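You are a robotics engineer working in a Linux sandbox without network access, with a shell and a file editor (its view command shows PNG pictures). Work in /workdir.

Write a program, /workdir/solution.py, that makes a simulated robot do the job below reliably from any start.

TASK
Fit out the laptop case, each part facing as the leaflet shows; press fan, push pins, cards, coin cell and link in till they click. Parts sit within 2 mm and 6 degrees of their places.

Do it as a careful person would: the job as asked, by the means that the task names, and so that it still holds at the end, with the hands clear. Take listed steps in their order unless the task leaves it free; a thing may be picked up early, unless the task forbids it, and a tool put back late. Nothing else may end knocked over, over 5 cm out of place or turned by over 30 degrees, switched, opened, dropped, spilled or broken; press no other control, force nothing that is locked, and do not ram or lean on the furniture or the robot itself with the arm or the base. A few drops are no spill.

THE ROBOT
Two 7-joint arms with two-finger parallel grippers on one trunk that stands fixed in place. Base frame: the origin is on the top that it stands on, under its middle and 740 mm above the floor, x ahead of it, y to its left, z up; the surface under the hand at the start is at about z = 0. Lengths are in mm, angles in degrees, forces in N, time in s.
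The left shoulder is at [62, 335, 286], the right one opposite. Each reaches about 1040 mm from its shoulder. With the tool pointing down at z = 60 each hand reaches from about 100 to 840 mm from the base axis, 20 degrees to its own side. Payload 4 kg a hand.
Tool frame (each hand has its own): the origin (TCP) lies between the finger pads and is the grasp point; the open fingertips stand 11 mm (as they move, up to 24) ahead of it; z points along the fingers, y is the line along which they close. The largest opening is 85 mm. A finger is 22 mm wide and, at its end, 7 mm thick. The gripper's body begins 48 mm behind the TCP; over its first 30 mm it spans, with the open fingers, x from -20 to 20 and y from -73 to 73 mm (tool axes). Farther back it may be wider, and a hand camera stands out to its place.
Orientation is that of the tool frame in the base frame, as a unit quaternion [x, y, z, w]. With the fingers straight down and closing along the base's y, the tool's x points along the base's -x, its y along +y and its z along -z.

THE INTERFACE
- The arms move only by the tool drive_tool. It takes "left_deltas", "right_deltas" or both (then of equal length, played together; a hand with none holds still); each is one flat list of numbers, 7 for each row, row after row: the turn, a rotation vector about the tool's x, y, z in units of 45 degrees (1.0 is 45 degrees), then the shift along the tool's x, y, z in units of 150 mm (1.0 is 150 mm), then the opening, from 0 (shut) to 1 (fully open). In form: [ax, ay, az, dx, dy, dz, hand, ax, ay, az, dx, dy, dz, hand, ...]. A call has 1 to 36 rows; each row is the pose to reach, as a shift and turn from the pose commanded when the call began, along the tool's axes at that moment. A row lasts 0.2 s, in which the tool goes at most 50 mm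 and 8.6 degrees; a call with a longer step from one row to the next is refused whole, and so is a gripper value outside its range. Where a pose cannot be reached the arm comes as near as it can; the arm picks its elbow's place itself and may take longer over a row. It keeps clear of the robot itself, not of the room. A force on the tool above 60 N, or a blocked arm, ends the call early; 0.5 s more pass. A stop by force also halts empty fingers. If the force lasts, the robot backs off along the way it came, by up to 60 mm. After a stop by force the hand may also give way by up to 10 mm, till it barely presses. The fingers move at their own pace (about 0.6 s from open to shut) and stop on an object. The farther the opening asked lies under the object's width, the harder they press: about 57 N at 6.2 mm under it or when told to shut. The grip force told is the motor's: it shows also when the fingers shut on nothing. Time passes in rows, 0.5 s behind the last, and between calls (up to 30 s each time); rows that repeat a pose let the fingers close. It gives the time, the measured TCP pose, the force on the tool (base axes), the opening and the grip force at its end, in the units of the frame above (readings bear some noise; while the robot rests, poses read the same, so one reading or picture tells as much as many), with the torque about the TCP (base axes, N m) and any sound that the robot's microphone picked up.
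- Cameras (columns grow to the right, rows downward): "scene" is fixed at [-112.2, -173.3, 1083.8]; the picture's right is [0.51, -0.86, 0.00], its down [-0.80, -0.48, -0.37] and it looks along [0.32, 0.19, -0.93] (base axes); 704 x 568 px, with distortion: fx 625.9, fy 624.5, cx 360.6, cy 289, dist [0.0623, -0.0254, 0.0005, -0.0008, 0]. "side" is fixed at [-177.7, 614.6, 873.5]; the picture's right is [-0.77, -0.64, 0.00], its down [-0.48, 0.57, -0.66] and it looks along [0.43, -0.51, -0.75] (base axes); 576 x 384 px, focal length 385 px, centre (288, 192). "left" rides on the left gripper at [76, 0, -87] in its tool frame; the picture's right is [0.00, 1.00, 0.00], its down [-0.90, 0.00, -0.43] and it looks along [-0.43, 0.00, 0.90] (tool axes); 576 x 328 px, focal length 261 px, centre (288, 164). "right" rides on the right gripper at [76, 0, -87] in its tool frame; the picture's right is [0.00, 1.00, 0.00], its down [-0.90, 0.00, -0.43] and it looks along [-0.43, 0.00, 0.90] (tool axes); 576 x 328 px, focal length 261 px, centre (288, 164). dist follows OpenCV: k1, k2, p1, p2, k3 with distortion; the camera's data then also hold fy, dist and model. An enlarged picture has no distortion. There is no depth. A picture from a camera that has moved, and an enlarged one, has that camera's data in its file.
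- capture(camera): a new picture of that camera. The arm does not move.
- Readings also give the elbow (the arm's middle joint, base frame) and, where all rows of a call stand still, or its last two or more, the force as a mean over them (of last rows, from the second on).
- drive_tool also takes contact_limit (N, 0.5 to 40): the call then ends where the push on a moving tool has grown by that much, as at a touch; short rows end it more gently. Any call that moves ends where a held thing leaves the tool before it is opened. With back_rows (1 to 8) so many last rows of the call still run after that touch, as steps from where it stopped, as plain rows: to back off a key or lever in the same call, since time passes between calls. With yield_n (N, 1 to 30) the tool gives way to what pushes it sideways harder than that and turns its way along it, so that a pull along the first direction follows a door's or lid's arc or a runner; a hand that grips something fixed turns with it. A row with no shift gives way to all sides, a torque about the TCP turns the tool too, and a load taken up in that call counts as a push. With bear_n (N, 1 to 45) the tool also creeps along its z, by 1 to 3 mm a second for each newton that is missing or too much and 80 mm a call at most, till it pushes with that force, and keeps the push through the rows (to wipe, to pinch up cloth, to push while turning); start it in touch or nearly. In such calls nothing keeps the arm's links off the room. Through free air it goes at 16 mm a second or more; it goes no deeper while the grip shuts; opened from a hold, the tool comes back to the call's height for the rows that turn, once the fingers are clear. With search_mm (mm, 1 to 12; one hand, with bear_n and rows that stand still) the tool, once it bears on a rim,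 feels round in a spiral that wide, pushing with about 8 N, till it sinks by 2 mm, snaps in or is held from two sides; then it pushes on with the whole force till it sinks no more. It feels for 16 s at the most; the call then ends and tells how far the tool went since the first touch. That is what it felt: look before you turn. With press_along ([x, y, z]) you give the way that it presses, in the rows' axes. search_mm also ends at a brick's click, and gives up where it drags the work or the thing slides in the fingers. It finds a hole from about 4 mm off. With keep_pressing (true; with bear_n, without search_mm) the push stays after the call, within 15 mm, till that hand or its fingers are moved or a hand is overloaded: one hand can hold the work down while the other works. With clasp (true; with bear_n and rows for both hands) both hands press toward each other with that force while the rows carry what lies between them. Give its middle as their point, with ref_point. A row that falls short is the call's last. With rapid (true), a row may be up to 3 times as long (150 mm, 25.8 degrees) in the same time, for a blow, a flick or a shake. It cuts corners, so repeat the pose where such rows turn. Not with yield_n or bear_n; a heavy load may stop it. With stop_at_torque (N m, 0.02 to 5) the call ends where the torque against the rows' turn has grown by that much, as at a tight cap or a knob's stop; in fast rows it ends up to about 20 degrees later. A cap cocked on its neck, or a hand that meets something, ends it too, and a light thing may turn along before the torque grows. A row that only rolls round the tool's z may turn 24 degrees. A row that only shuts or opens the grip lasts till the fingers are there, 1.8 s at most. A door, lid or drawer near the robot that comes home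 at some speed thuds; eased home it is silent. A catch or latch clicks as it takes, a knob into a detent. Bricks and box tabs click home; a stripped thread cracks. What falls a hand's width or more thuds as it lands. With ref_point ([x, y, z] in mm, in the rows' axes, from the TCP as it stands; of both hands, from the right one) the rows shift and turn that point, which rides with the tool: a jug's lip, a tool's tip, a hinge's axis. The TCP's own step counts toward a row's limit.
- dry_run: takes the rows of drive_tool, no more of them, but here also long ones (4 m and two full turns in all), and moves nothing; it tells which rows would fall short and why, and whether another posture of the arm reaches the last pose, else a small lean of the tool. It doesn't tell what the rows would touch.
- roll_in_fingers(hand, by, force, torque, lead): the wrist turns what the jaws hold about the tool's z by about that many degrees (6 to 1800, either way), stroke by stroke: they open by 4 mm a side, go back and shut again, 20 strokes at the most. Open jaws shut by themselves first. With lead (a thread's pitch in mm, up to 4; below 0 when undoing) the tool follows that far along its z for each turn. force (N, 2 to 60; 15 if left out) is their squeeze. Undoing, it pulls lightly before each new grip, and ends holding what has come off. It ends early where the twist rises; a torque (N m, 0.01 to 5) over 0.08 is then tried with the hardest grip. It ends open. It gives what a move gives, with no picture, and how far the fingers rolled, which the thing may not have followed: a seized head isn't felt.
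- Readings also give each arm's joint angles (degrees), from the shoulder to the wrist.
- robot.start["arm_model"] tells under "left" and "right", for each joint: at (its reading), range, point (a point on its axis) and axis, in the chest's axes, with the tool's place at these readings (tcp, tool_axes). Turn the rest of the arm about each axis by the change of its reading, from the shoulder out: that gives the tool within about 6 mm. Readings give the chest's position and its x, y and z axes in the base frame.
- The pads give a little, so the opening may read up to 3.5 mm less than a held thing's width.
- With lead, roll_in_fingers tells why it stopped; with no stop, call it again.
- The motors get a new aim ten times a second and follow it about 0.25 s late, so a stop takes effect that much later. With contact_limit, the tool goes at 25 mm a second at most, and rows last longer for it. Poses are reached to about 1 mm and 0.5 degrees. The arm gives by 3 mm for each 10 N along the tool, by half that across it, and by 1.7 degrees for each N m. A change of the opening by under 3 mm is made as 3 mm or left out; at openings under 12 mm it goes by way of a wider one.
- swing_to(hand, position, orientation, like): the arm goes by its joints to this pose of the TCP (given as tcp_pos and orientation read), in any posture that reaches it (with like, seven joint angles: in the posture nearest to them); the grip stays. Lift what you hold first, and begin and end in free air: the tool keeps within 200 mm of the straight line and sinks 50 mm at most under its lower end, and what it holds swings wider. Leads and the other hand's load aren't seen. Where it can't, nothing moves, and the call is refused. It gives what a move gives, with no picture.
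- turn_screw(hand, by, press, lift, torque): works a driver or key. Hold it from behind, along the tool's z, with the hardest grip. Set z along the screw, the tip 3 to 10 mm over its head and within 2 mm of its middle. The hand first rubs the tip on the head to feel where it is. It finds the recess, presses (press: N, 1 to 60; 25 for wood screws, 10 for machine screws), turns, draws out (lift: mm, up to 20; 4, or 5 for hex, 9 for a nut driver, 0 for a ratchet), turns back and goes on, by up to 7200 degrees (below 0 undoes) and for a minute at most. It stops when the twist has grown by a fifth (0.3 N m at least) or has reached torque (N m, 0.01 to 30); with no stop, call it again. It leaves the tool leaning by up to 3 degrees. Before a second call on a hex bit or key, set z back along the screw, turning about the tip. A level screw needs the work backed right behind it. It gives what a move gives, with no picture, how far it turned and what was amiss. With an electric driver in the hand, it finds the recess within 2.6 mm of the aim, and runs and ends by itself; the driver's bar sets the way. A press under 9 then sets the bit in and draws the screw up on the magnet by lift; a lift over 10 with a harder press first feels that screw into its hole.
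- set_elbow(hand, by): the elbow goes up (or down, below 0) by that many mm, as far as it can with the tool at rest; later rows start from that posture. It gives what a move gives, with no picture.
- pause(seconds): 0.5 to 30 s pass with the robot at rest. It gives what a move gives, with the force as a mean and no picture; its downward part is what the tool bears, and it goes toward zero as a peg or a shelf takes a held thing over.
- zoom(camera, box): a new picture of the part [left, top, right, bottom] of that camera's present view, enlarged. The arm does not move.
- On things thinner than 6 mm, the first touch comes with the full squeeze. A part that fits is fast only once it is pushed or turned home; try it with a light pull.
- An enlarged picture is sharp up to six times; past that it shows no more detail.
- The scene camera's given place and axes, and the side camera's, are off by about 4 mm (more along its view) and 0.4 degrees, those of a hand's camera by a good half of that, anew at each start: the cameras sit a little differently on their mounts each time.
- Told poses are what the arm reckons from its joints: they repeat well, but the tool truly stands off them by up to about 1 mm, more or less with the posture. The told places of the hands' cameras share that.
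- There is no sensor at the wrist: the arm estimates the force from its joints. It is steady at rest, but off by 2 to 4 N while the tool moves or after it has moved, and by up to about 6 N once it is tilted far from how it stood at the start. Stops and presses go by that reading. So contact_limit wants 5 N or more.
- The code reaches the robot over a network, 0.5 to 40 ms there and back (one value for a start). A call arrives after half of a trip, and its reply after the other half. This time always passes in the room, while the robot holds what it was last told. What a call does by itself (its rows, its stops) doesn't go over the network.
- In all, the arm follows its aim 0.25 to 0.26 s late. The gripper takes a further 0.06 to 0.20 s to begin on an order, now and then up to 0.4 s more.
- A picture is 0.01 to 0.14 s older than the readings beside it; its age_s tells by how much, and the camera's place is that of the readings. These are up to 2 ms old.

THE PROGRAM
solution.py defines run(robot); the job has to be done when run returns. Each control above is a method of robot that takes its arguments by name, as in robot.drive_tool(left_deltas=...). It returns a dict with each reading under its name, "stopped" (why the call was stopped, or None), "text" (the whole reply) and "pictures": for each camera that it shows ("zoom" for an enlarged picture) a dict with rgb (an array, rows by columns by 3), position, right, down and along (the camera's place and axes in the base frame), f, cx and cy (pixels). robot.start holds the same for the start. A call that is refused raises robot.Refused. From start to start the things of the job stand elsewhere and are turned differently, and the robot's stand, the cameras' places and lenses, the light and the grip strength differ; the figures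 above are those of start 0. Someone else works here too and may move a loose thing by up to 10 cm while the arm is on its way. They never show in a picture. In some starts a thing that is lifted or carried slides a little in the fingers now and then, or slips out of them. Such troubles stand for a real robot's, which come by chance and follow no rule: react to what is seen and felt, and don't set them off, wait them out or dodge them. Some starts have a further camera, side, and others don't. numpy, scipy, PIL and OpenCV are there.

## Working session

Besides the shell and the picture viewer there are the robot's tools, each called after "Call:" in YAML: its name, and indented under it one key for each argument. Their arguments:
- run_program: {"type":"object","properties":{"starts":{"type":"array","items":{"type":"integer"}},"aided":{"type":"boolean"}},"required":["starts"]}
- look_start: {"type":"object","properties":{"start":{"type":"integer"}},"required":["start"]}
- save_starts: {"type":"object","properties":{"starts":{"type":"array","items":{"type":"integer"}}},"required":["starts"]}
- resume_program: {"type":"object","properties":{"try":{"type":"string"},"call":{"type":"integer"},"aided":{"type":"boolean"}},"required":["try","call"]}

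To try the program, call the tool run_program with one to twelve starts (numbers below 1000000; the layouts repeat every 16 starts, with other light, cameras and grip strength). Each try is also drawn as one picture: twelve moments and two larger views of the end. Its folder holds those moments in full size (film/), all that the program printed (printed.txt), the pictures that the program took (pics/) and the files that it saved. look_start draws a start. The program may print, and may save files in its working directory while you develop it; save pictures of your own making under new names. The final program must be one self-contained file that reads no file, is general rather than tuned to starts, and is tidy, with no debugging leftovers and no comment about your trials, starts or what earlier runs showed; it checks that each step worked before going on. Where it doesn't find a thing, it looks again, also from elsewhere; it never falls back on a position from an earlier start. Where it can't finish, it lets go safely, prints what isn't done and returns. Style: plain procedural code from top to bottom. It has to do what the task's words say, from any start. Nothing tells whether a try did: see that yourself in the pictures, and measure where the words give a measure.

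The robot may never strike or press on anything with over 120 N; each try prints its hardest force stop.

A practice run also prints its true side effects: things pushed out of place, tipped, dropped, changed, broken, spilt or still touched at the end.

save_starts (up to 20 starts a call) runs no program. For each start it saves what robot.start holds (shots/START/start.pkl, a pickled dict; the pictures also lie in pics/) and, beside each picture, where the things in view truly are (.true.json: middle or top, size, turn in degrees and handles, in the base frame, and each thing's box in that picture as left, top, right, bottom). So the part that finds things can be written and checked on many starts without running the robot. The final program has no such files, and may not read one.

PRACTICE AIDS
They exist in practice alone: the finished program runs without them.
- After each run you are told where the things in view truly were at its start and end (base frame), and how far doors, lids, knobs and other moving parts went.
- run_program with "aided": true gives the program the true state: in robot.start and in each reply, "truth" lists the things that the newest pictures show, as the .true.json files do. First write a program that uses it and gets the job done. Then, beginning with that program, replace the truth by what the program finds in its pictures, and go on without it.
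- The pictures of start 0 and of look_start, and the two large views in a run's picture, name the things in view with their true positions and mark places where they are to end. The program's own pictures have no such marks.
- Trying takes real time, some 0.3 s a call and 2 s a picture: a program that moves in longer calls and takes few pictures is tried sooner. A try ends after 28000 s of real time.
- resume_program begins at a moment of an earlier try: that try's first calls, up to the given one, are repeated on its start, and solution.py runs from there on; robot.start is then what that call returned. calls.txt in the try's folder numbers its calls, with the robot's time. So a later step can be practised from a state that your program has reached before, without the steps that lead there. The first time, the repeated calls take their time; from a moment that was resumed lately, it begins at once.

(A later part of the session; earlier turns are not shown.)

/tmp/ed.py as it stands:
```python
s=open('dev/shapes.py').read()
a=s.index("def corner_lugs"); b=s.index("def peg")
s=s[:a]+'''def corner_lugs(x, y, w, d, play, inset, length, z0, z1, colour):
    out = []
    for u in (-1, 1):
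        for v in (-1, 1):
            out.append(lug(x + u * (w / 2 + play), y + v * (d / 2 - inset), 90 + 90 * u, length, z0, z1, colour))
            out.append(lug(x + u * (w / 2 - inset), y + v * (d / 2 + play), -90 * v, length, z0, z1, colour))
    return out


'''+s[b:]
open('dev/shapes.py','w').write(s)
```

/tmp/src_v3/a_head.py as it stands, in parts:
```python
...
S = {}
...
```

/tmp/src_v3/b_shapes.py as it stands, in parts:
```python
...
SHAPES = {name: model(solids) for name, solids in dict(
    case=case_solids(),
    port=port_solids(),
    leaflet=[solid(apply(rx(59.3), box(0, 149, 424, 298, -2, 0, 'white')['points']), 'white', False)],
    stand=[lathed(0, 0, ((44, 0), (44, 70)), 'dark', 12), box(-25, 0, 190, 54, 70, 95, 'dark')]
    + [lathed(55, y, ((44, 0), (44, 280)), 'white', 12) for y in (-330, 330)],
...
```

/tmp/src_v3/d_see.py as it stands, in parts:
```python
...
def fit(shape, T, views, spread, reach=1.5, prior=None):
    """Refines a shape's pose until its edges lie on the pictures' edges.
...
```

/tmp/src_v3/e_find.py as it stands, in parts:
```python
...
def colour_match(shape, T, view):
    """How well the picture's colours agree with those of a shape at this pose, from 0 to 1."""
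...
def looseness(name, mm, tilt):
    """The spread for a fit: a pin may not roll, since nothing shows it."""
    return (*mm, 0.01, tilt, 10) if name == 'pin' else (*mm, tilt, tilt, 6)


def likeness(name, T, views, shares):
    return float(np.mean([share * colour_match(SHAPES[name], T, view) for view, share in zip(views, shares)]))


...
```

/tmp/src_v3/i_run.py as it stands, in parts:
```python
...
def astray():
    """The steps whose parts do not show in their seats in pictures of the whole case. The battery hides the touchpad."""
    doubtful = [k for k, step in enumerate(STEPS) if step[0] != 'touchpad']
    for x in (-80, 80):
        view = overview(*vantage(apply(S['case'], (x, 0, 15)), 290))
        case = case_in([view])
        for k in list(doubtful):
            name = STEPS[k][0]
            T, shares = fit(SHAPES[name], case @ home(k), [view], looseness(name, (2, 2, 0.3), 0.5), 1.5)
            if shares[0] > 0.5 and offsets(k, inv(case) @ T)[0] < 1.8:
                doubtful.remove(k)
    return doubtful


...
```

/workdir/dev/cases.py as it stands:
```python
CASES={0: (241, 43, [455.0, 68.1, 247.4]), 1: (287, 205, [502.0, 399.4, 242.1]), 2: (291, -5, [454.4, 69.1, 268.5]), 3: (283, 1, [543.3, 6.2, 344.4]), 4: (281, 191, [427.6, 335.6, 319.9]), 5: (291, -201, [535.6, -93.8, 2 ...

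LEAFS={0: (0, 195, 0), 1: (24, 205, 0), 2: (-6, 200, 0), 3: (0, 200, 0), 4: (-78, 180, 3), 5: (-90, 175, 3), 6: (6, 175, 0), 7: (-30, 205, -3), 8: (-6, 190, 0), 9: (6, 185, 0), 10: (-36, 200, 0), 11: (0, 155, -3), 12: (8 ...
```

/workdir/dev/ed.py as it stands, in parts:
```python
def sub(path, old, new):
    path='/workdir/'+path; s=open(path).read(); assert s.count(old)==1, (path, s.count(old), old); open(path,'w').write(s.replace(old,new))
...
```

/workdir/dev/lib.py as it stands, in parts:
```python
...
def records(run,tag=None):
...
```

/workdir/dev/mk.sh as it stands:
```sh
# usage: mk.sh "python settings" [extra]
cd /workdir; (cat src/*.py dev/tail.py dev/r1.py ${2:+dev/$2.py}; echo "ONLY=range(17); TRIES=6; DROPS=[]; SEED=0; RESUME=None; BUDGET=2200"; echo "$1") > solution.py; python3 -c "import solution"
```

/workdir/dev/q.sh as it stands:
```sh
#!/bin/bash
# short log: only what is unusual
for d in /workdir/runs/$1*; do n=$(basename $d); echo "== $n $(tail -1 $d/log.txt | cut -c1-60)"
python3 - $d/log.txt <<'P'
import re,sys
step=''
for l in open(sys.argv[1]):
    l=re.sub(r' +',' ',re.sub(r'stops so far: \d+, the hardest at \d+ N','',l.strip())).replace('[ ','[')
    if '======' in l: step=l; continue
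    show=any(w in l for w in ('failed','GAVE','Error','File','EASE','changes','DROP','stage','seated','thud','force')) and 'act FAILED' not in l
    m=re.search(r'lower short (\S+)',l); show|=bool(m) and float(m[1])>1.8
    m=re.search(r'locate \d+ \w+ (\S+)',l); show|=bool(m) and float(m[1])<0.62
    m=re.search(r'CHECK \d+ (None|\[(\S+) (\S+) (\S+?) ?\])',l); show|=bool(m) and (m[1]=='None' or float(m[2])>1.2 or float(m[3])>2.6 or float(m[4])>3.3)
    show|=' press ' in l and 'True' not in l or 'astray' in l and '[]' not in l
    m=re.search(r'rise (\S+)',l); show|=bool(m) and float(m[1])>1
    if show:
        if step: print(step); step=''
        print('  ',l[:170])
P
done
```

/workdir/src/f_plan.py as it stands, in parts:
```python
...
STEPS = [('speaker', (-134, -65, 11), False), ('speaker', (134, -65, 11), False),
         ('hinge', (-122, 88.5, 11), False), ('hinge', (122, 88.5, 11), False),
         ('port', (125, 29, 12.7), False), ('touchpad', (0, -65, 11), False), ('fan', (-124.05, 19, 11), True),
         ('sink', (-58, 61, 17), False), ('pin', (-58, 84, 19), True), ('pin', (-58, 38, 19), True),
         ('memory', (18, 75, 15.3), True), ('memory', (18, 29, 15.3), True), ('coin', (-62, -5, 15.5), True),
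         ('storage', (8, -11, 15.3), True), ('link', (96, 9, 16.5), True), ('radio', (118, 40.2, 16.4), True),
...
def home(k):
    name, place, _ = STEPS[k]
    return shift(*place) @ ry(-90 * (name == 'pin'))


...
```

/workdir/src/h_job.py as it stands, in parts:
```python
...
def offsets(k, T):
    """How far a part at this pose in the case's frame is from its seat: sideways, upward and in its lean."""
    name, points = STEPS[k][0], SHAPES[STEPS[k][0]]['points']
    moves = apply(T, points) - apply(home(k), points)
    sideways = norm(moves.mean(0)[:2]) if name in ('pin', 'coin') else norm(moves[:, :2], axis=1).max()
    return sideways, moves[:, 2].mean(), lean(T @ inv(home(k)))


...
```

```bash
cd /workdir; cat dev/lib.py; cat dev/ed.py; ls runs/026_start18 | head -50; ls -d runs/*
```

```text
import glob, json, pickle, time, sys
sys.path.insert(0,'/workdir/dev')
exec(''.join(open(f).read() for f in sorted(glob.glob('/workdir/src/*.py'))))
from util import show, sheet
np.set_printoptions(precision=2,suppress=True,linewidth=170)
class Fake:
    class Refused(Exception): pass
    def __init__(s,k): s.start=pickle.load(open(f'/workdir/shots/{k}/start.pkl','rb')) if isinstance(k,int) else k
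def truth(k):
    out={}
    for f in glob.glob(f'/workdir/shots/{k}/pics/*.true.json'):
        for t in json.load(open(f))['things']: out[(t['name'],tuple(t['centre']))]=t
    return list(out.values())
def draw(view,items,scale=1,gain=1.0):
    im=cv2.resize(np.clip(view['rgb']*gain,0,255).astype(np.uint8),None,fx=scale,fy=scale,interpolation=cv2.INTER_CUBIC)
    for shape,T in items:
        p,a=seen_points(shape,T,view,2500)
        if len(p)==0: continue
        P=apply(T,p); n,off,w=find_edges(view,P,a@T[:3,:3].T,1.5)
        for (u,v),f,ww in zip((project(view,P)+.5)*scale-.5,off,w):
            im[int(round(v)),int(round(u))]=(0,255,0) if abs(f)<1 and ww>.25 else (255,0,255)
    return im
exec(open('/workdir/dev/cases.py').read())
def fake_act(name,**a):
    now=dict(S['now'],stopped=None,text='')
    def put(h,T,q):
        now[h+'_tcp_pos']=T[:3,3].tolist(); now[h+'_orientation']=Rotation.from_matrix(T[:3,:3]).as_quat().tolist(); now[h+'_joint angles']=list(q)
    if name=='swing_to':
        put(a['hand'],frame(Rotation.from_quat(a['orientation']).as_matrix(),a['position']),a['like']); now['clock']+=1
    if name=='drive_tool':
        h='left' if 'left_deltas' in a else 'right'; r=np.array(a[h+'_deltas'][-7:]); T=tool(h)@nudge(np.r_[r[3:6]*150,r[:3]*45]); q=posture(h,T)
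        put(h,T,joints(h) if q is None else q); now[h+'_opening']=r[6]*85
    if name=='zoom': now['pictures']={'zoom':dict(rgb=np.zeros((328,576,3)),right=[1,0,0],down=[0,1,0],along=[0,0,1],position=[0,0,0],f=1,cx=0,cy=0)}
    S['now']=now; return now
def logged(run):
    log,start=pickle.load(open(f'/workdir/runs/{run}/log.pkl','rb')); wake(Fake(start)); return log
def view_of(l):
    S['now']=l['now']; return make_view(l['hand'],l['pic'])
NAMES={'blue touchpad board':'touchpad','long battery pack':'battery','laptop speaker':'speaker','lid hinge':'hinge','copper heat sink':'sink','green port board':'port','cooling fan':'fan','push pin':'pin','green memory module':'memory','red storage card':'storage','coin cell':'coin','radio card':'radio','orange link connector':'link'}
def true_pose(t):
    n=NAMES[t['name']]; P=SHAPES[n]['points']; mid=(P.min(0)+P.max(0))/2
    R=rz(t['yaw'])
    if n=='pin': R=R@ry(t['tilt']-90)
    T=shift(*t['centre'])@R@shift(*-mid)
    if n not in('pin','sink'): T[2,3]=13
    return n,T
def layout(k):
    out=[]
    for kk in range(k%16,48,16):
        for t in (truth(kk) if os.path.isdir(f'/workdir/shots/{kk}') else []):
            if t['name'] not in NAMES: continue
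            n,T=true_pose(t)
            if not any(m==n and norm(T[:2,3]-U[:2,3])<5 for m,U in out): out.append((n,T))
    return out
import os
def records(run,tag=None):
    out=[]
    for r in pickle.load(open(f'/workdir/runs/{run}/log.pkl','rb')):
        if tag and r['tag'] not in tag: continue
        for v in r['views']:
            v['rgb']=np.float32(v['rgb'])
            v['blockers']=[(SHAPES[n] if n!='fingers' else model(finger_solids(v.get('width',v['opening']))),T) for n,T in v['blockers']]
        out.append(r)
    return out
def sub(path, old, new):
    path='/workdir/'+path; s=open(path).read(); assert s.count(old)==1, (path, s.count(old), old); open(path,'w').write(s.replace(old,new))
def between(path, a, b, new):
    path='/workdir/'+path; s=open(path).read(); i=s.index(a); j=s.index(b,i+1) if b else len(s); open(path,'w').write(s[:i]+new+s[j:])
calls.txt
film
film.png
log.pkl
log.txt
o001_loc_pin.png
o002_loc_pin.png
o003_hand_pin.png
o004_case.png
o005_case.png
o006_chk.png
o007_chk.png
o008_loc_pin.png
o009_loc_pin.png
o010_loc_pin.png
o011_loc_pin.png
o012_hand_pin.png
o013_case.png
o014_case.png
o015_chk.png
o016_chk.png
o017_case.png
o018_case.png
pics
printed.txt
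solution.py
state_8.pkl
state_9.pkl
runs/002_start0
runs/003_start0
runs/005_start0
runs/006_start0
runs/006_start1
runs/006_start5
runs/007_start0
runs/008_start0
runs/008_start5
runs/009_start4
runs/009_start5
runs/010_start0
runs/010_start10
runs/010_start2
runs/010_start3
runs/010_start4
runs/010_start5
runs/011_start3
runs/012_start3
runs/013_start13
runs/014_start13
runs/015_start3
runs/016_start3
runs/017_start0
runs/017_start10
runs/018_start10
runs/019_start0
runs/019_start10
runs/019_start4
runs/020_start0
runs/021_start17
runs/021_start18
runs/021_start19
runs/021_start21
runs/021_start22
runs/021_start23
runs/022_start18
runs/023_start18
runs/024_start23
runs/025_start23
runs/026_start18
```

```bash
cd /workdir; cat > dev/v11.py <<'E'
exec(open('/workdir/dev/lib.py').read())
for run in sys.argv[1:]:
    try: R=records(run,['case'])[-2:]
    except Exception as e: print(run,e); continue
    if 'astray' not in open(f'/workdir/runs/{run}/log.txt').read(): continue
    print(run)
    for r in R:
        S['white']=r['white']; view=r['views'][0]; case=r['r']
        out=[]
        for k,(name,_,_) in enumerate(STEPS):
            T,sh=fit(SHAPES[name],case@home(k),[view],looseness(name,(2,2,.3),.5),1.5)
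            out.append(f"{k}{name[:3]}:{sh[0]:.2f}/{colour_match(SHAPES[name],T,view):.2f}/{offsets(k,inv(case)@T)[0]:.1f}")
        print('  ',' '.join(out))
E
python3 dev/v11.py 026_start18 020_start0 021_start17 021_start18 021_start19 021_start21 021_start22 021_start23 019_start4 019_start10; grep -h astray runs/02*/log.txt
```

```text
026_start18
   0spe:0.98/0.99/0.4 1spe:0.00/0.00/0.0 2hin:0.67/1.00/0.5 3hin:0.00/0.00/0.0 4por:0.00/0.00/0.0 5tou:0.92/0.97/0.5 6fan:0.84/0.99/0.1 7sin:0.77/0.99/0.7 8pin:1.00/1.00/0.2 9pin:0.42/1.00/0.4 10mem:0.37/0.48/1.6 11mem:0.30/0.46/1.3 12coi:0.48/0.92/0.7 13sto:0.29/0.49/1.7 14lin:0.56/0.00/0.6 15rad:0.00/0.00/0.0 16bat:0.22/0.56/1.9
   0spe:0.00/0.00/0.0 1spe:1.00/0.99/0.4 2hin:0.00/0.00/0.0 3hin:0.52/1.00/0.9 4por:0.76/0.97/0.7 5tou:0.87/0.97/0.1 6fan:0.00/0.00/0.0 7sin:0.98/1.00/0.2 8pin:0.00/1.00/0.0 9pin:1.00/1.00/0.1 10mem:0.29/0.50/1.5 11mem:0.24/0.43/0.4 12coi:0.41/0.93/0.3 13sto:0.21/0.46/2.1 14lin:0.55/0.00/0.6 15rad:0.64/0.81/0.4 16bat:0.11/0.55/1.7
020_start0 [Errno 2] No such file or directory: '/workdir/runs/020_start0/log.pkl'
021_start21
   0spe:0.00/0.00/0.0 1spe:0.97/0.98/0.5 2hin:0.00/0.00/0.0 3hin:0.67/1.00/0.6 4por:0.74/0.85/0.7 5tou:0.00/0.61/0.0 6fan:0.00/0.00/0.0 7sin:0.00/0.00/0.0 8pin:0.00/0.00/0.0 9pin:0.00/0.00/0.0 10mem:0.85/0.94/0.2 11mem:0.80/0.99/0.2 12coi:0.00/0.00/0.0 13sto:0.82/0.99/0.2 14lin:0.89/0.93/0.2 15rad:0.73/0.96/0.4 16bat:0.94/0.98/0.9
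   0spe:0.00/0.00/0.0 1spe:0.00/0.00/0.0 2hin:0.77/1.00/1.1 3hin:0.00/0.00/0.0 4por:0.00/0.00/0.0 5tou:0.00/0.00/0.0 6fan:0.00/0.00/0.0 7sin:0.87/1.00/1.2 8pin:0.91/1.00/0.1 9pin:0.00/0.00/0.0 10mem:0.85/0.98/0.1 11mem:0.00/0.00/0.0 12coi:0.00/0.00/0.0 13sto:0.00/0.00/0.0 14lin:0.00/0.00/0.0 15rad:0.00/0.00/0.0 16bat:0.00/0.00/0.0
021_start22
   0spe:0.00/0.00/0.0 1spe:0.00/0.00/0.0 2hin:0.50/0.96/0.2 3hin:0.00/0.00/0.0 4por:0.00/0.00/0.0 5tou:0.00/0.00/0.0 6fan:1.00/0.98/0.2 7sin:0.72/0.81/0.5 8pin:0.97/1.00/0.1 9pin:0.35/0.62/1.4 10mem:0.85/0.91/0.1 11mem:1.00/0.64/0.6 12coi:0.00/0.00/0.0 13sto:0.00/0.00/0.0 14lin:0.00/0.00/0.0 15rad:0.00/0.00/0.0 16bat:0.00/0.00/0.0
   0spe:0.00/0.00/0.0 1spe:0.00/0.00/0.0 2hin:0.68/0.97/0.8 3hin:0.00/0.00/0.0 4por:0.00/0.00/0.0 5tou:0.00/0.00/0.0 6fan:1.00/0.98/0.4 7sin:0.66/0.81/0.5 8pin:0.92/1.00/0.2 9pin:0.32/0.61/1.6 10mem:0.83/0.88/0.1 11mem:1.00/0.65/0.6 12coi:0.00/0.00/0.0 13sto:0.00/0.00/0.0 14lin:0.00/0.00/0.0 15rad:0.00/0.00/0.0 16bat:0.00/0.00/0.0
019_start4
   0spe:0.98/0.96/0.5 1spe:0.00/0.00/0.0 2hin:0.61/0.95/0.6 3hin:0.00/0.00/0.0 4por:0.00/0.00/0.0 5tou:0.00/0.41/0.0 6fan:0.85/0.97/0.3 7sin:0.79/1.00/1.0 8pin:0.91/1.00/0.2 9pin:0.77/1.00/0.4 10mem:0.87/0.96/0.4 11mem:0.86/0.98/0.2 12coi:1.00/0.95/0.1 13sto:0.98/0.99/0.4 14lin:0.00/0.00/0.0 15rad:0.00/0.00/0.0 16bat:0.97/0.99/0.9
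   0spe:0.00/0.00/0.0 1spe:0.99/0.99/0.3 2hin:0.00/0.00/0.0 3hin:0.73/1.00/0.4 4por:0.77/0.73/0.5 5tou:0.00/0.51/0.0 6fan:0.00/0.00/0.0 7sin:0.98/1.00/0.5 8pin:0.91/1.00/0.1 9pin:0.90/1.00/0.1 10mem:0.90/0.97/0.3 11mem:0.80/0.98/0.1 12coi:0.83/0.99/0.2 13sto:0.89/1.00/0.2 14lin:0.90/0.88/0.2 15rad:0.72/0.99/0.4 16bat:0.92/1.00/0.6
019_start10
   0spe:0.99/0.91/0.5 1spe:0.00/0.00/0.0 2hin:0.58/0.92/0.4 3hin:0.00/0.00/0.0 4por:0.00/0.00/0.0 5tou:0.00/0.24/0.0 6fan:0.93/0.92/0.2 7sin:0.85/0.99/0.6 8pin:0.86/1.00/0.3 9pin:0.86/1.00/0.2 10mem:0.87/0.96/0.2 11mem:0.83/0.99/0.3 12coi:1.00/0.82/0.2 13sto:0.98/0.95/0.7 14lin:0.00/0.00/0.0 15rad:0.00/0.00/0.0 16bat:0.93/0.91/0.6
   0spe:0.00/0.00/0.0 1spe:0.99/1.00/0.4 2hin:0.00/0.00/0.0 3hin:0.58/1.00/0.9 4por:0.83/0.75/0.5 5tou:0.00/0.32/0.0 6fan:0.00/0.00/0.0 7sin:1.00/1.00/0.6 8pin:0.00/1.00/0.0 9pin:0.95/1.00/0.1 10mem:0.89/0.95/0.1 11mem:0.79/0.98/0.3 12coi:0.86/0.99/0.2 13sto:0.91/0.98/0.2 14lin:0.88/0.90/0.2 15rad:0.76/0.96/0.5 16bat:0.91/0.99/0.6
[1407] astray [8]
[2169] astray [9]
[818] astray [10, 11, 12, 13, 16]
```

```bash
cd /workdir; python3 - <<'E'
exec(open('/workdir/dev/ed.py').read())
sub('src/i_run.py',"if shares[0] > 0.5 and offsets","if likeness(name, T, [view], shares) > 0.48 and offsets")
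E
bash dev/mk.sh "TRIES=3; BUDGET=2300"; df -h /workdir | tail -1
```

```text
/dev/vda        252G   11G   71G  13% /
```

Call:
run_program:
  starts: [8,9,11,12,14,15]
  aided: true

```text
start 8: the program ran to its end; ended at 1527 s after 801 calls; force stops 0; side effects: none; picture: runs/027_start8/film.png
truly, at the start (base frame, mm): blue touchpad board middle [411.0, -555.0, 15.0], turned -111.0 degrees; long battery pack middle [430.0, 159.0, 16.0], turned -98.0 degrees; laptop speaker middle [250.0, 279.0, 18.0], turned -98.0 degrees; lid hinge middle [255.0, 127.0, 18.0], turned -98.0 degrees; laptop speaker middle [241.0, 224.0, 18.0], turned -98.0 degrees; lid hinge middle [201.0, 135.0, 18.0], turned -98.0 degrees; copper heat sink middle [357.0, 247.0, 16.0], turned -89.0 degrees; green port board middle [342.0, -671.0, 17.0], turned -111.0 degrees; cooling fan middle [332.0, 97.0, 18.0], turned -98.0 degrees; push pin middle [576.0, -640.0, 6.0], turned -122.0 degrees; push pin middle [174.0, -648.0, 12.0], turned 98.0 degrees; green memory module middle [350.0, -522.0, 15.0], turned -111.0 degrees; green memory module middle [290.0, -499.0, 15.0], turned 69.0 degrees; red storage card middle [230.0, -483.0, 15.0], turned -111.0 degrees; coin cell middle [247.0, -650.0, 15.0], turned -111.0 degrees; radio card middle [270.0, -592.0, 15.0], turned -111.0 degrees
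truly, at the end (base frame, mm): blue touchpad board middle [220.0, -200.0, 13.0], turned -90.0 degrees; long battery pack middle [219.0, -206.0, 18.0], turned -90.0 degrees; laptop speaker middle [220.0, -334.0, 16.0], turned -90.0 degrees; lid hinge middle [377.0, -322.0, 16.0], turned -90.0 degrees; laptop speaker middle [219.0, -66.0, 16.0], turned -90.0 degrees; lid hinge middle [377.0, -78.0, 16.0], turned -90.0 degrees; copper heat sink middle [345.0, -104.0, 17.0], turned -90.0 degrees; green port board middle [313.0, -325.0, 17.0], turned -90.0 degrees; cooling fan middle [303.0, -76.0, 16.0], turned -90.0 degrees; push pin middle [368.0, -142.0, 21.0], turned 100.0 degrees; push pin middle [322.0, -142.0, 21.0], turned -76.0 degrees; green memory module middle [359.0, -218.0, 17.0], turned -90.0 degrees; green memory module middle [313.0, -218.0, 17.0], turned -90.0 degrees; red storage card middle [273.0, -208.0, 17.0], turned -90.0 degrees; coin cell middle [279.0, -138.0, 17.0], turned -90.0 degrees; radio card middle [324.0, -318.0, 19.0], turned -90.0 degrees
all parts are in

start 9: the program ran to its end; ended at 1566 s after 863 calls; force stops 0; side effects: none; picture: runs/027_start9/film.png
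truly, at the start (base frame, mm): blue touchpad board middle [368.0, -44.0, 15.0], turned -79.0 degrees; long battery pack middle [422.0, 588.0, 16.0], turned -78.0 degrees; laptop speaker middle [212.0, 639.0, 18.0], turned -78.0 degrees; lid hinge middle [269.0, 498.0, 18.0], turned -78.0 degrees; laptop speaker middle [223.0, 584.0, 18.0], turned -78.0 degrees; lid hinge middle [216.0, 487.0, 18.0], turned -78.0 degrees; copper heat sink middle [327.0, 614.0, 16.0], turned -78.0 degrees; green port board middle [370.0, -180.0, 17.0], turned -79.0 degrees; cooling fan middle [351.0, 496.0, 18.0], turned -78.0 degrees; push pin middle [494.0, -264.0, 6.0], turned 19.0 degrees; green memory module middle [299.0, -49.0, 15.0], turned -79.0 degrees; green memory module middle [236.0, -61.0, 15.0], turned 101.0 degrees; red storage card middle [176.0, -78.0, 15.0], turned -79.0 degrees; coin cell middle [278.0, -212.0, 15.0], turned -79.0 degrees; radio card middle [267.0, -151.0, 15.0], turned -79.0 degrees; orange link connector middle [214.0, -191.0, 16.0], turned -79.0 degrees
truly, at the end (base frame, mm): blue touchpad board middle [218.0, 200.0, 13.0], turned -90.0 degrees; long battery pack middle [218.0, 194.0, 18.0], turned -90.0 degrees; laptop speaker middle [218.0, 334.0, 16.0], turned -90.0 degrees; lid hinge middle [376.0, 78.0, 16.0], turned -91.0 degrees; laptop speaker middle [218.0, 66.0, 16.0], turned -90.0 degrees; lid hinge middle [376.0, 322.0, 16.0], turned -89.0 degrees; copper heat sink middle [344.0, 296.0, 17.0], turned -90.0 degrees; green port board middle [312.0, 75.0, 17.0], turned -90.0 degrees; cooling fan middle [303.0, 324.0, 16.0], turned -90.0 degrees; push pin middle [368.0, 258.0, 21.0], turned -164.0 degrees; push pin middle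 [322.0, 258.0, 21.0], turned -51.0 degrees; green memory module middle [313.0, 182.0, 17.0], turned -90.0 degrees; green memory module middle [359.0, 182.0, 17.0], turned -90.0 degrees; red storage card middle [273.0, 192.0, 17.0], turned -90.0 degrees; coin cell middle [279.0, 262.0, 17.0], turned -103.0 degrees; radio card middle [323.0, 82.0, 19.0], turned -89.0 degrees
all parts are in

start 11: the program ran to its end; ended at 1953 s after 1025 calls; force stops 1, the hardest at 60 N; side effects: none; picture: runs/027_start11/film.png
truly, at the start (base frame, mm): blue touchpad board middle [464.0, -242.0, 15.0], turned -90.0 degrees; long battery pack middle [397.0, 442.0, 16.0], turned -81.0 degrees; laptop speaker middle [189.0, 501.0, 18.0], turned -81.0 degrees; lid hinge middle [240.0, 358.0, 18.0], turned -81.0 degrees; laptop speaker middle [198.0, 446.0, 18.0], turned -81.0 degrees; lid hinge middle [187.0, 349.0, 18.0], turned -81.0 degrees; copper heat sink middle [303.0, 472.0, 16.0], turned -81.0 degrees; green port board middle [442.0, -376.0, 17.0], turned -90.0 degrees; cooling fan middle [323.0, 353.0, 18.0], turned -81.0 degrees; push pin middle [43.0, -212.0, 6.0], turned -59.0 degrees; push pin middle [296.0, -302.0, 12.0], turned 6.0 degrees; green memory module middle [395.0, -235.0, 15.0], turned -90.0 degrees; green memory module middle [331.0, -235.0, 15.0], turned 90.0 degrees; red storage card middle [269.0, -241.0, 15.0], turned -90.0 degrees; coin cell middle [346.0, -391.0, 15.0], turned -90.0 degrees; radio card middle [346.0, -329.0, 15.0], turned -90.0 degrees
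truly, at the end (base frame, mm): blue touchpad board middle [170.0, 50.0, 13.0], turned -90.0 degrees; long battery pack middle [169.0, 44.0, 19.0], turned -90.0 degrees; laptop speaker middle [169.0, -84.0, 16.0], turned -90.0 degrees; lid hinge middle [327.0, -72.0, 16.0], turned -90.0 degrees; laptop speaker middle [169.0, 184.0, 16.0], turned -90.0 degrees; lid hinge middle [327.0, 171.0, 16.0], turned -90.0 degrees; copper heat sink middle [295.0, 145.0, 17.0], turned -90.0 degrees; green port board middle [263.0, -76.0, 17.0], turned -90.0 degrees; cooling fan middle [254.0, 174.0, 16.0], turned -90.0 degrees; push pin middle [273.0, 108.0, 21.0], turned -93.0 degrees; push pin middle [319.0, 108.0, 21.0], turned -118.0 degrees; green memory module middle [309.0, 32.0, 17.0], turned -90.0 degrees; green memory module middle [263.0, 32.0, 17.0], turned -90.0 degrees; red storage card middle [224.0, 42.0, 17.0], turned -90.0 degrees; coin cell middle [230.0, 112.0, 17.0], turned -90.0 degrees; radio card middle [274.0, -69.0, 19.0], turned -90.0 degrees
all parts are in

start 12: the program ran to its end; ended at 2302 s after 1254 calls; force stops 0; side effects: none; picture: runs/027_start12/film.png
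truly, at the start (base frame, mm): blue touchpad board middle [401.0, -183.0, 15.0], turned -86.0 degrees; long battery pack middle [433.0, 430.0, 16.0], turned -90.0 degrees; laptop speaker middle [237.0, 522.0, 18.0], turned -90.0 degrees; lid hinge middle [265.0, 372.0, 18.0], turned -90.0 degrees; laptop speaker middle [237.0, 466.0, 18.0], turned -90.0 degrees; lid hinge middle [211.0, 372.0, 18.0], turned -90.0 degrees; copper heat sink middle [142.0, 599.0, 6.0], turned -17.0 degrees; green port board middle [388.0, -319.0, 17.0], turned -86.0 degrees; cooling fan middle [345.0, 354.0, 18.0], turned -90.0 degrees; push pin middle [439.0, -13.0, 6.0], turned -32.0 degrees; push pin middle [139.0, -32.0, 6.0], turned -9.0 degrees; green memory module middle [332.0, -180.0, 15.0], turned -86.0 degrees; green memory module middle [268.0, -185.0, 15.0], turned 94.0 degrees; red storage card middle [207.0, -195.0, 15.0], turned -86.0 degrees; coin cell middle [293.0, -340.0, 15.0], turned -86.0 degrees; radio card middle [289.0, -278.0, 15.0], turned -86.0 degrees
truly, at the end (base frame, mm): blue touchpad board middle [219.0, 100.0, 13.0], turned -90.0 degrees; long battery pack middle [220.0, 94.0, 18.0], turned -90.0 degrees; laptop speaker middle [220.0, 234.0, 16.0], turned -90.0 degrees; lid hinge middle [377.0, 223.0, 16.0], turned -90.0 degrees; laptop speaker middle [220.0, -34.0, 16.0], turned -90.0 degrees; lid hinge middle [211.0, 372.0, 18.0], turned -90.0 degrees; copper heat sink middle [345.0, 196.0, 17.0], turned -90.0 degrees; green port board middle [314.0, -24.0, 17.0], turned -90.0 degrees; cooling fan middle [303.0, 224.0, 16.0], turned -90.0 degrees; push pin middle [368.0, 158.0, 21.0], turned -164.0 degrees; push pin middle [322.0, 158.0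, 21.0], turned -165.0 degrees; green memory module middle [313.0, 82.0, 17.0], turned -90.0 degrees; green memory module middle [359.0, 82.0, 17.0], turned -90.0 degrees; red storage card middle [273.0, 92.0, 17.0], turned -90.0 degrees; coin cell middle [279.0, 162.0, 17.0], turned -80.0 degrees; radio card middle [325.0, -17.0, 19.0], turned -90.0 degrees
^^^^^^^^^^^^^^^^^^^^^^^^^^^^^^^^^^^^^^^^^^^^^^^^^^^^^^^^^^^^^^^^
        orientation=Rotation.from_matrix(pose[:3, :3]).as_quat().tolist())
        ^^^^^^^^^^^^^^^^^^^^^^^^^^^^^^^^^^^^^^^^^^^^^^^^^^^^^^^^^^^^^^^^^^
  File "solution.py", line 1838, in g
    after(r, *a, **k); return r
    ~~~~~^^^^^^^^^^^^
  File "solution.py", line 1920, in _count
    if r['clock'] > BUDGET: raise RuntimeError('out of time')
                            ^^^^^^^^^^^^^^^^^^^^^^^^^^^^^^^^^
RuntimeError: out of time

start 14: the program ran to its end; ended at 1400 s after 772 calls; force stops 0; side effects: none; picture: runs/027_start14/film.png
truly, at the start (base frame, mm): blue touchpad board middle [433.0, -39.0, 15.0], turned -91.0 degrees; long battery pack middle [391.0, 574.0, 16.0], turned -78.0 degrees; laptop speaker middle [180.0, 622.0, 18.0], turned -78.0 degrees; laptop speaker middle [192.0, 568.0, 18.0], turned -78.0 degrees; lid hinge middle [186.0, 470.0, 18.0], turned -78.0 degrees; copper heat sink middle [296.0, 598.0, 16.0], turned -78.0 degrees; green port board middle [408.0, -173.0, 17.0], turned -91.0 degrees; cooling fan middle [321.0, 481.0, 18.0], turned -78.0 degrees; push pin middle [210.0, -193.0, 12.0], turned -117.0 degrees; push pin middle [125.0, -37.0, 6.0], turned 20.0 degrees; green memory module middle [364.0, -30.0, 15.0], turned -91.0 degrees; green memory module middle [300.0, -29.0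, 15.0], turned 89.0 degrees; red storage card middle [238.0, -35.0, 15.0], turned -91.0 degrees; coin cell middle [312.0, -185.0, 15.0], turned -91.0 degrees; radio card middle [313.0, -123.0, 15.0], turned -91.0 degrees; orange link connector middle [252.0, -153.0, 16.0], turned -91.0 degrees
truly, at the end (base frame, mm): blue touchpad board middle [219.0, 200.0, 13.0], turned -90.0 degrees; long battery pack middle [220.0, 194.0, 18.0], turned -90.0 degrees; laptop speaker middle [220.0, 66.0, 16.0], turned -90.0 degrees; lid hinge middle [377.0, 79.0, 16.0], turned -90.0 degrees; laptop speaker middle [220.0, 335.0, 16.0], turned -90.0 degrees; lid hinge middle [377.0, 323.0, 16.0], turned -90.0 degrees; copper heat sink middle [346.0, 296.0, 17.0], turned -90.0 degrees; green port board middle [313.0, 75.0, 17.0], turned -90.0 degrees; cooling fan middle [304.0, 324.0, 16.0], turned -90.0 degrees; push pin middle [323.0, 258.0, 21.0], turned -90.0 degrees; push pin middle [369.0, 258.0, 21.0], turned 170.0 degrees; green memory module middle [314.0, 182.0, 17.0], turned -90.0 degrees; green memory module middle [360.0, 182.0, 17.0], turned -90.0 degrees; red storage card middle [274.0, 192.0, 17.0], turned -90.0 degrees; coin cell middle [280.0, 262.0, 17.0], turned -90.0 degrees; radio card middle [324.0, 82.0, 19.0], turned -90.0 degrees
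all parts are in

start 15: the program ran to its end; ended at 1431 s after 814 calls; force stops 0; side effects: none; picture: runs/027_start15/film.png
truly, at the start (base frame, mm): blue touchpad board middle [370.0, -529.0, 15.0], turned -96.0 degrees; long battery pack middle [475.0, 159.0, 16.0], turned -93.0 degrees; laptop speaker middle [285.0, 262.0, 18.0], turned -93.0 degrees; lid hinge middle [303.0, 111.0, 18.0], turned -93.0 degrees; laptop speaker middle [282.0, 206.0, 18.0], turned -93.0 degrees; lid hinge middle [249.0, 114.0, 18.0], turned -93.0 degrees; copper heat sink middle [390.0, 208.0, 16.0], turned -93.0 degrees; green port board middle [332.0, -659.0, 17.0], turned -96.0 degrees; cooling fan middle [383.0, 88.0, 18.0], turned -93.0 degrees; push pin middle [340.0, -404.0, 6.0], turned 81.0 degrees; push pin middle [520.0, -555.0, 6.0], turned 103.0 degrees; green memory module middle [302.0, -513.0, 15.0], turned -96.0 degrees; green memory module middle [239.0, -506.0, 15.0], turned 84.0 degrees; red storage card middle [177.0, -505.0, 15.0], turned -96.0 degrees; coin cell middle [235.0, -663.0, 15.0], turned -96.0 degrees; radio card middle [242.0, -601.0, 15.0], turned -96.0 degrees
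truly, at the end (base frame, mm): blue touchpad board middle [220.0, -201.0, 13.0], turned -90.0 degrees; long battery pack middle [219.0, -207.0, 18.0], turned -90.0 degrees; laptop speaker middle [219.0, -66.0, 16.0], turned -90.0 degrees; lid hinge middle [377.0, -79.0, 16.0], turned -90.0 degrees; laptop speaker middle [220.0, -334.0, 16.0], turned -90.0 degrees; lid hinge middle [377.0, -322.0, 16.0], turned -91.0 degrees; copper heat sink middle [345.0, -104.0, 17.0], turned -90.0 degrees; green port board middle [314.0, -325.0, 17.0], turned -89.0 degrees; cooling fan middle [303.0, -76.0, 16.0], turned -90.0 degrees; push pin middle [322.0, -142.0, 21.0], turned 154.0 degrees; push pin middle [368.0, -142.0, 21.0], turned 112.0 degrees; green memory module middle [359.0, -218.0, 17.0], turned -90.0 degrees; green memory module middle [313.0, -218.0, 17.0], turned -90.0 degrees; red storage card middle [273.0, -208.0, 17.0], turned -90.0 degrees; coin cell middle [279.0, -138.0, 17.0], turned -90.0 degrees; radio card middle [325.0, -318.0, 19.0], turned -90.0 degrees
solution.py:1050: RuntimeWarning: invalid value encountered in arcsin
  slant = max(21 + np.degrees(np.arcsin(G[0, 2])), 0)
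solution.py:1183: RuntimeWarning: invalid value encountered in arcsin
  rest = rest @ ry(np.clip(np.degrees(np.arcsin(G[0, 2])) - 20, 0, 20)) @ rx(np.degrees(np.arctan2(-G[1, 2], -G[2, 2])))
all parts are in
```

```bash
cd /workdir; bash dev/q.sh 027
```

```text
== 027_start11 [1939] CHECK 197 [ 0.88 -0.12  1.28] [0.85 0.78] TRUE(327,17
[280] ====== 2 hinge
   [315] failed: stopped on the way up
   [358] PLAN left tilt 38 cost 15.45 (0, 0, True) rise 2.56 spread 8.0 ('stage', array([61., -145.]))
   [367] failed: the grip did not take
   [375] PLAN left tilt 19 cost 23.78 (0, 0, True) rise 0.09 spread 8.0 ('stage', array([61., -145.]))
   [384] failed: the grip did not take
   [384] GAVE UP 2
[385] ====== 3 hinge
   [410] drive_tool [266.99 362.08 32.94] [0.3, 0.4, 2.7] stopped in row 1 (left hand): the force on the tool passed its limit at 60 N (the readings are from after the stop)
   [412] failed: the grip did not take
   [455] CHECK 33 [0.72 -0.01 3.46] [0.89 0.69] TRUE(327,-72,16 yaw -90 tilt 0 z[11, 20])
[655] ====== 8 pin
   [680] locate 63 pin 0.47 [296.6 -303.5 9.6] yaw -176 lean 2.3 moved 6 TRUE(296,-303,12 yaw -84 tilt 90 z[5, 18])
   [736] EASE short 0.85 [-0.31 -0.14] [0.3 -2.9 1.8]
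   [760] press left False
[781] ====== 9 pin
   [836] EASE short 1.22 [-0.15 -0.43] [1.2 -3.9 4.1]
[948] ====== 11 memory
   [986] failed: stopped on the way
   [991] changes 92 0.040
   [1057] locate 98 memory 0.61 [314. -139.3 1.5] yaw 2 lean 1.8 moved 34 TRUE(314,-143,2 yaw -178 tilt 0 z[0, 4])
   [1095] PLAN left tilt 12 cost 5.11 (1, 0, True) rise 1.6 spread 8.0
   [1157] CHECK 111 [0.54 0.78 4.18] [0.67 0.64] TRUE(260,32,19 yaw 90 tilt 5 z[16, 22])
   [1181] press left False [0 1 6]@[0.6 -0.5 -0.3] [-1 7 50]@[0.8 -0.6 -1.1] [-1 6 52]@[0.8 -0.5 -1.1] [-2 5 54]@[0.8 -0.5 -1.1]
   [1185] CHECK 114 [0.6 0.72 4.36] [0.67 0.62] TRUE(260,32,19 yaw 90 tilt 5 z[16, 22])
   [1208] press left False [0 1 7]@[-0. -0.4 -0.2] [-2 4 45]@[0.1 -0.6 -0.9] [-2 4 52]@[0.1 -0.6 -1. ] [-2 4 54]@[0.1 -0.6 -1. ]
   [1212] CHECK 117 [0.68 4.89 5.98] [0.52 0.65] TRUE(260,32,19 yaw 90 tilt 5 z[16, 22])
   [1212] failed: the part is not home
[1550] ====== 16 battery
   [1638] astray [2]
[1638] ====== 2 hinge
   [1645] CHECK 172 None [0.06 0.1 ] TRUE(187,349,18 yaw -81 tilt 0 z[13, 22])
   [1645] failed: the part is not home
   [1669] locate 174 hinge 0.49 [349.4 148.9 -0.7] yaw 90 lean 0.8 moved 34 TRUE(327,-72,16 yaw -90 tilt 0 z[11, 20])
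   [1715] changes 175 0.015
   [1735] changes 176 0.303
   [1738] changes 177 0.080
   [1747] changes 178 0.234
   [1751] changes 179 0.118
   [1762] changes 180 0.113
   [1776] changes 181 0.004
   [1788] changes 182 0.148
   [1791] changes 183 0.123
   [1802] changes 184 0.031
   [1854] locate 188 hinge 0.59 [183.7 349.4 14.7] yaw -81 lean 1.3 moved 1 TRUE(187,349,18 yaw -81 tilt 0 z[13, 22])
   [1854] PLAN left tilt 36 cost 18.12 (0, 0, True) rise 0.0 spread 8.0 ('stage', array([37., 143.]))
== 027_start12 
[297] ====== 3 hinge
   [314] locate 23 hinge 0.36 [450.4 512.4 22.1] yaw -90 lean 7.1 moved 3 TRUE(211,372,18 yaw -90 tilt 0 z[13, 22])
   [464] locate 29 hinge 0.54 [212.7 240. 9.8] yaw 180 lean 7.4 moved 4 TRUE(211,372,18 yaw -90 tilt 0 z[13, 22])
   [496] locate 31 hinge 0.49 [216.9 -181.2 1.3] yaw 95 lean 9.6 moved 10 TRUE(377,222,16 yaw -90 tilt 0 z[11, 20])
   [611] failed: no hinge was found within reach
   [670] locate 39 hinge 0.51 [208. -181. 10.7] yaw 94 lean 32.0 moved 5 TRUE(377,222,16 yaw -90 tilt 0 z[11, 20])
   [808] failed: no hinge was found within reach
   [1072] failed: no hinge was found within reach
   [1072] GAVE UP 3
[1268] ====== 8 pin
   [1329] EASE short 3.9 [-0.07 0.37] [-1.7 -4.1 5.7]
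   [1337] EASE short 3.17 [-0.19 0.43] [-1.8 -2. 5.9]
   [1344] EASE short 4.19 [0.56 0.21] [-2. -3.7 6.3]
   [1355] EASE short 3.82 [-0.35 0.24] [-1.2 -4.3 5.8]
   [1363] EASE short 3.71 [0.42 0.56] [-1.1 -3. 5.6]
   [1371] EASE short 3.31 [0.19 0.38] [-2.2 -4.6 6.5]
   [1379] EASE short 3.87 [0.19 0.64] [-1.7 -3.1 6.4]
   [1380] failed: the part did not go into its seat
   [1442] EASE short 4.18 [0.39 0.11] [-1.7 -3.8 6.9]
   [1449] EASE short 4.22 [-0.38 0.25] [-2.1 -3.9 6.4]
   [1456] EASE short 3.78 [-0.35 -0.17] [-1.3 -3.5 6.2]
   [1462] EASE short 3.99 [-0.3 0.51] [-2.3 -3.4 3.9]
   [1469] EASE short 3.9 [0. 0.61] [-1.2 -2.8 6. ]
   [1475] EASE short 3.97 [0.06 -0.53] [-1.1 -3.5 5. ]
   [1482] EASE short 4.41 [-0.16 0.21] [-1.8 -3.6 6.1]
   [1483] failed: the part did not go into its seat
   [1545] EASE short 3.9 [-0.14 0.06] [-1.5 -4.3 5.5]
   [1552] EASE short 3.79 [0.06 -0.04] [-1.6 -2.2 4.8]
   [1560] EASE short 1.51 [-1.18 0.03] [-3.2 -3.8 2.3]
[1591] ====== 9 pin
   [1621] PLAN left tilt 8 cost 11.16 ('head', 0) rise 0.0 spread 8.0 ('stage', array([132., -94.]))
   [1629] failed: the grip did not take
   [1636] locate 136 pin 0.0 [161.4 -36.4 23.1] yaw -172 lean 5.3 moved 22 TRUE(148,40,6 yaw -98 tilt 90 z[-2, 13])
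   [1644] changes 137 0.060
   [1654] PLAN left tilt 8 cost 12.33 ('head', 7) rise 0.0 spread 8.0 ('stage', array([132., -94.]))
   [1724] EASE short 0.89 [0.02 -0.2 ] [-1.1 -0.5 0.3]
[2086] ====== 16 battery
   [2109] locate 190 battery 0.36 [204. 450.3 0.5] yaw -90 lean 3.2 moved 6 TRUE(433,430,16 yaw -90 tilt 0 z[13, 19])
   [2219] locate 192 battery 0.35 [203.8 407.4 -0.2] yaw -90 lean 1.0 moved 1 TRUE(433,430,16 yaw -90 tilt 0 z[13, 19])
   [2297] astray [3, 8]
[2297] ====== 3 hinge
   File "solution.py", line 1972, in run
   File "solution.py", line 1814, in run
   File "solution.py", line 1809, in fit_out
   return [k for k in doubtful if not do_step(k, seated=True)]
   File "solution.py", line 1957, in do_step
say('======', k, STEPS[k][0]); dump(k); r = _do_step(k, seated)
   File "solution.py", line 1777, in do_step
   File "solution.py", line 1962, in tried
   File "solution.py", line 1768, in attempt
   File "solution.py", line 1695, in settle
   File "solution.py", line 1835, in g
   File "solution.py", line 1652, in check
   File "solution.py", line 1835, in g
   File "solution.py", line 1395, in two_views
   File "solution.py", line 596, in travel
   File "solution.py", line 578, in cross
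   File "solution.py", line 1893, in swing
   File "solution.py", line 479, in swing
   File "solution.py", line 1838, in g
   File "solution.py", line 1920, in _count
   if r['clock'] > BUDGET: raise RuntimeError('out of time')
   RuntimeError: out of time
== 027_start14 [1391] astray []
[600] ====== 8 pin
   [627] PLAN right tilt 0 cost 11.21 ('head', -7) rise 0.0 spread 8.0 ('stage', array([109., 127.]))
   [706] EASE short 1.42 [-0.53 -0.52] [-1.7 -3. 3.3]
[741] ====== 9 pin
   [822] EASE short 0.84 [0.46 -0.82] [1.6 -2. 2.4]
   [838] CHECK 80 [0.27 2.88 1.08] [0.8 0.85] TRUE(322,258,22 yaw -89 tilt 0 z[15, 29])
[1243] ====== 15 radio
   [1287] CHECK 128 [0.71 2.62 0.78] [0.78 0.84] TRUE(325,82,20 yaw -90 tilt 0 z[18, 22])
== 027_start15 [1423] astray []
[568] ====== 8 pin
   [617] EASE short 0.51 [-0.33 0.36] [-0.8 2.9 5.2]
[659] ====== 9 pin
   [707] EASE short 0.97 [0.55 -0.06] [-0.2 -1.3 3. ]
   [721] CHECK 76 None [0.14 0.43] TRUE(322,-136,25 yaw 179 tilt 90 z[20, 31])
   [721] failed: the part is not home
   [799] EASE short 0.25 [0.68 0.05] [-1.1 0.4 -0.5]
[829] ====== 10 memory
   [876] failed: stopped on the way
   [890] changes 90 0.053
[1238] ====== 15 radio
   [1291] CHECK 140 [0.73 1.47 3.53] [0.78 0.94] TRUE(325,-318,20 yaw -90 tilt 0 z[18, 22])
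[1306] ====== 16 battery
   [1343] failed: stopped above the seat
   [1358] changes 145 0.260
== 027_start8 [1519] astray []
[567] ====== 8 pin
   [624] EASE short 1.21 [-0.44 0.67] [-0.8 2.6 1.7]
[664] ====== 9 pin
   [690] locate 67 pin 0.16 [204.8 123.4 29. ] yaw 166 lean 33.4 moved 4 TRUE(368,-143,21 yaw 100 tilt 0 z[14, 28])
   [719] locate 69 pin 0.6 [173.5 -645.6 8.1] yaw -81 lean 29.9 moved 5 TRUE(173,-648,12 yaw -171 tilt 90 z[5, 18])
   [751] locate 71 pin 0.34 [371.5 281.8 13.4] yaw 83 lean 24.0 moved 2 TRUE(368,-143,21 yaw 100 tilt 0 z[14, 28])
   [773] locate 73 pin 0.26 [355.4 187. 18.4] yaw 81 lean 35.0 moved 1 TRUE(368,-143,21 yaw 100 tilt 0 z[14, 28])
   [903] locate 77 pin 0.57 [373.2 -336.4 10.4] yaw 89 lean 19.2 moved 1 TRUE(368,-143,21 yaw 100 tilt 0 z[14, 28])
   [939] locate 79 pin 0.37 [252.4 -651.4 18.2] yaw 80 lean 108.5 moved 3 TRUE(173,-648,12 yaw -171 tilt 90 z[5, 18])
   [962] failed: no pin was found within reach
   [1003] EASE short 0.62 [0.28 -0.08] [-3.7 1.5 -0.6]
== 027_start9 [1557] astray []
[319] ====== 3 hinge
   [364] CHECK 34 [1.22 0.75 1.63] [0.88 0.81] TRUE(377,78,16 yaw -89 tilt 0 z[11, 20])
[561] ====== 8 pin
   [608] failed: the part cannot be lined up
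   [661] EASE short 0.92 [-0.6 -0.23] [-2.1 -3.1 0.8]
   [678] CHECK 75 [0.43 2.78 0.24] [0.84 0.84] TRUE(368,258,22 yaw -164 tilt 0 z[15, 29])
[697] ====== 9 pin
   [723] PLAN right tilt 22 cost 13.48 ('head', 0) rise 0.0 spread 8.0 ('stage', array([108., 76.]))
   [794] EASE short 0.89 [0.55 0.21] [-0.9 -0.3 0. ]
[897] ====== 11 memory
   [923] locate 93 memory 0.03 [233.3 -46.8 11. ] yaw 100 lean 10.6 moved 5 TRUE(299,-49,15 yaw -79 tilt 0 z[13, 17])
   [1041] failed: stopped on the way
   [1046] changes 96 0.054
   [1048] changes 97 0.256
   [1051] changes 98 0.050
   [1062] changes 99 0.025
   [1085] changes 100 0.139
   [1100] changes 101 0.174
   [1106] changes 102 0.047
   [1115] changes 103 0.045
   [1123] changes 104 0.016
   [1135] changes 105 0.026
```

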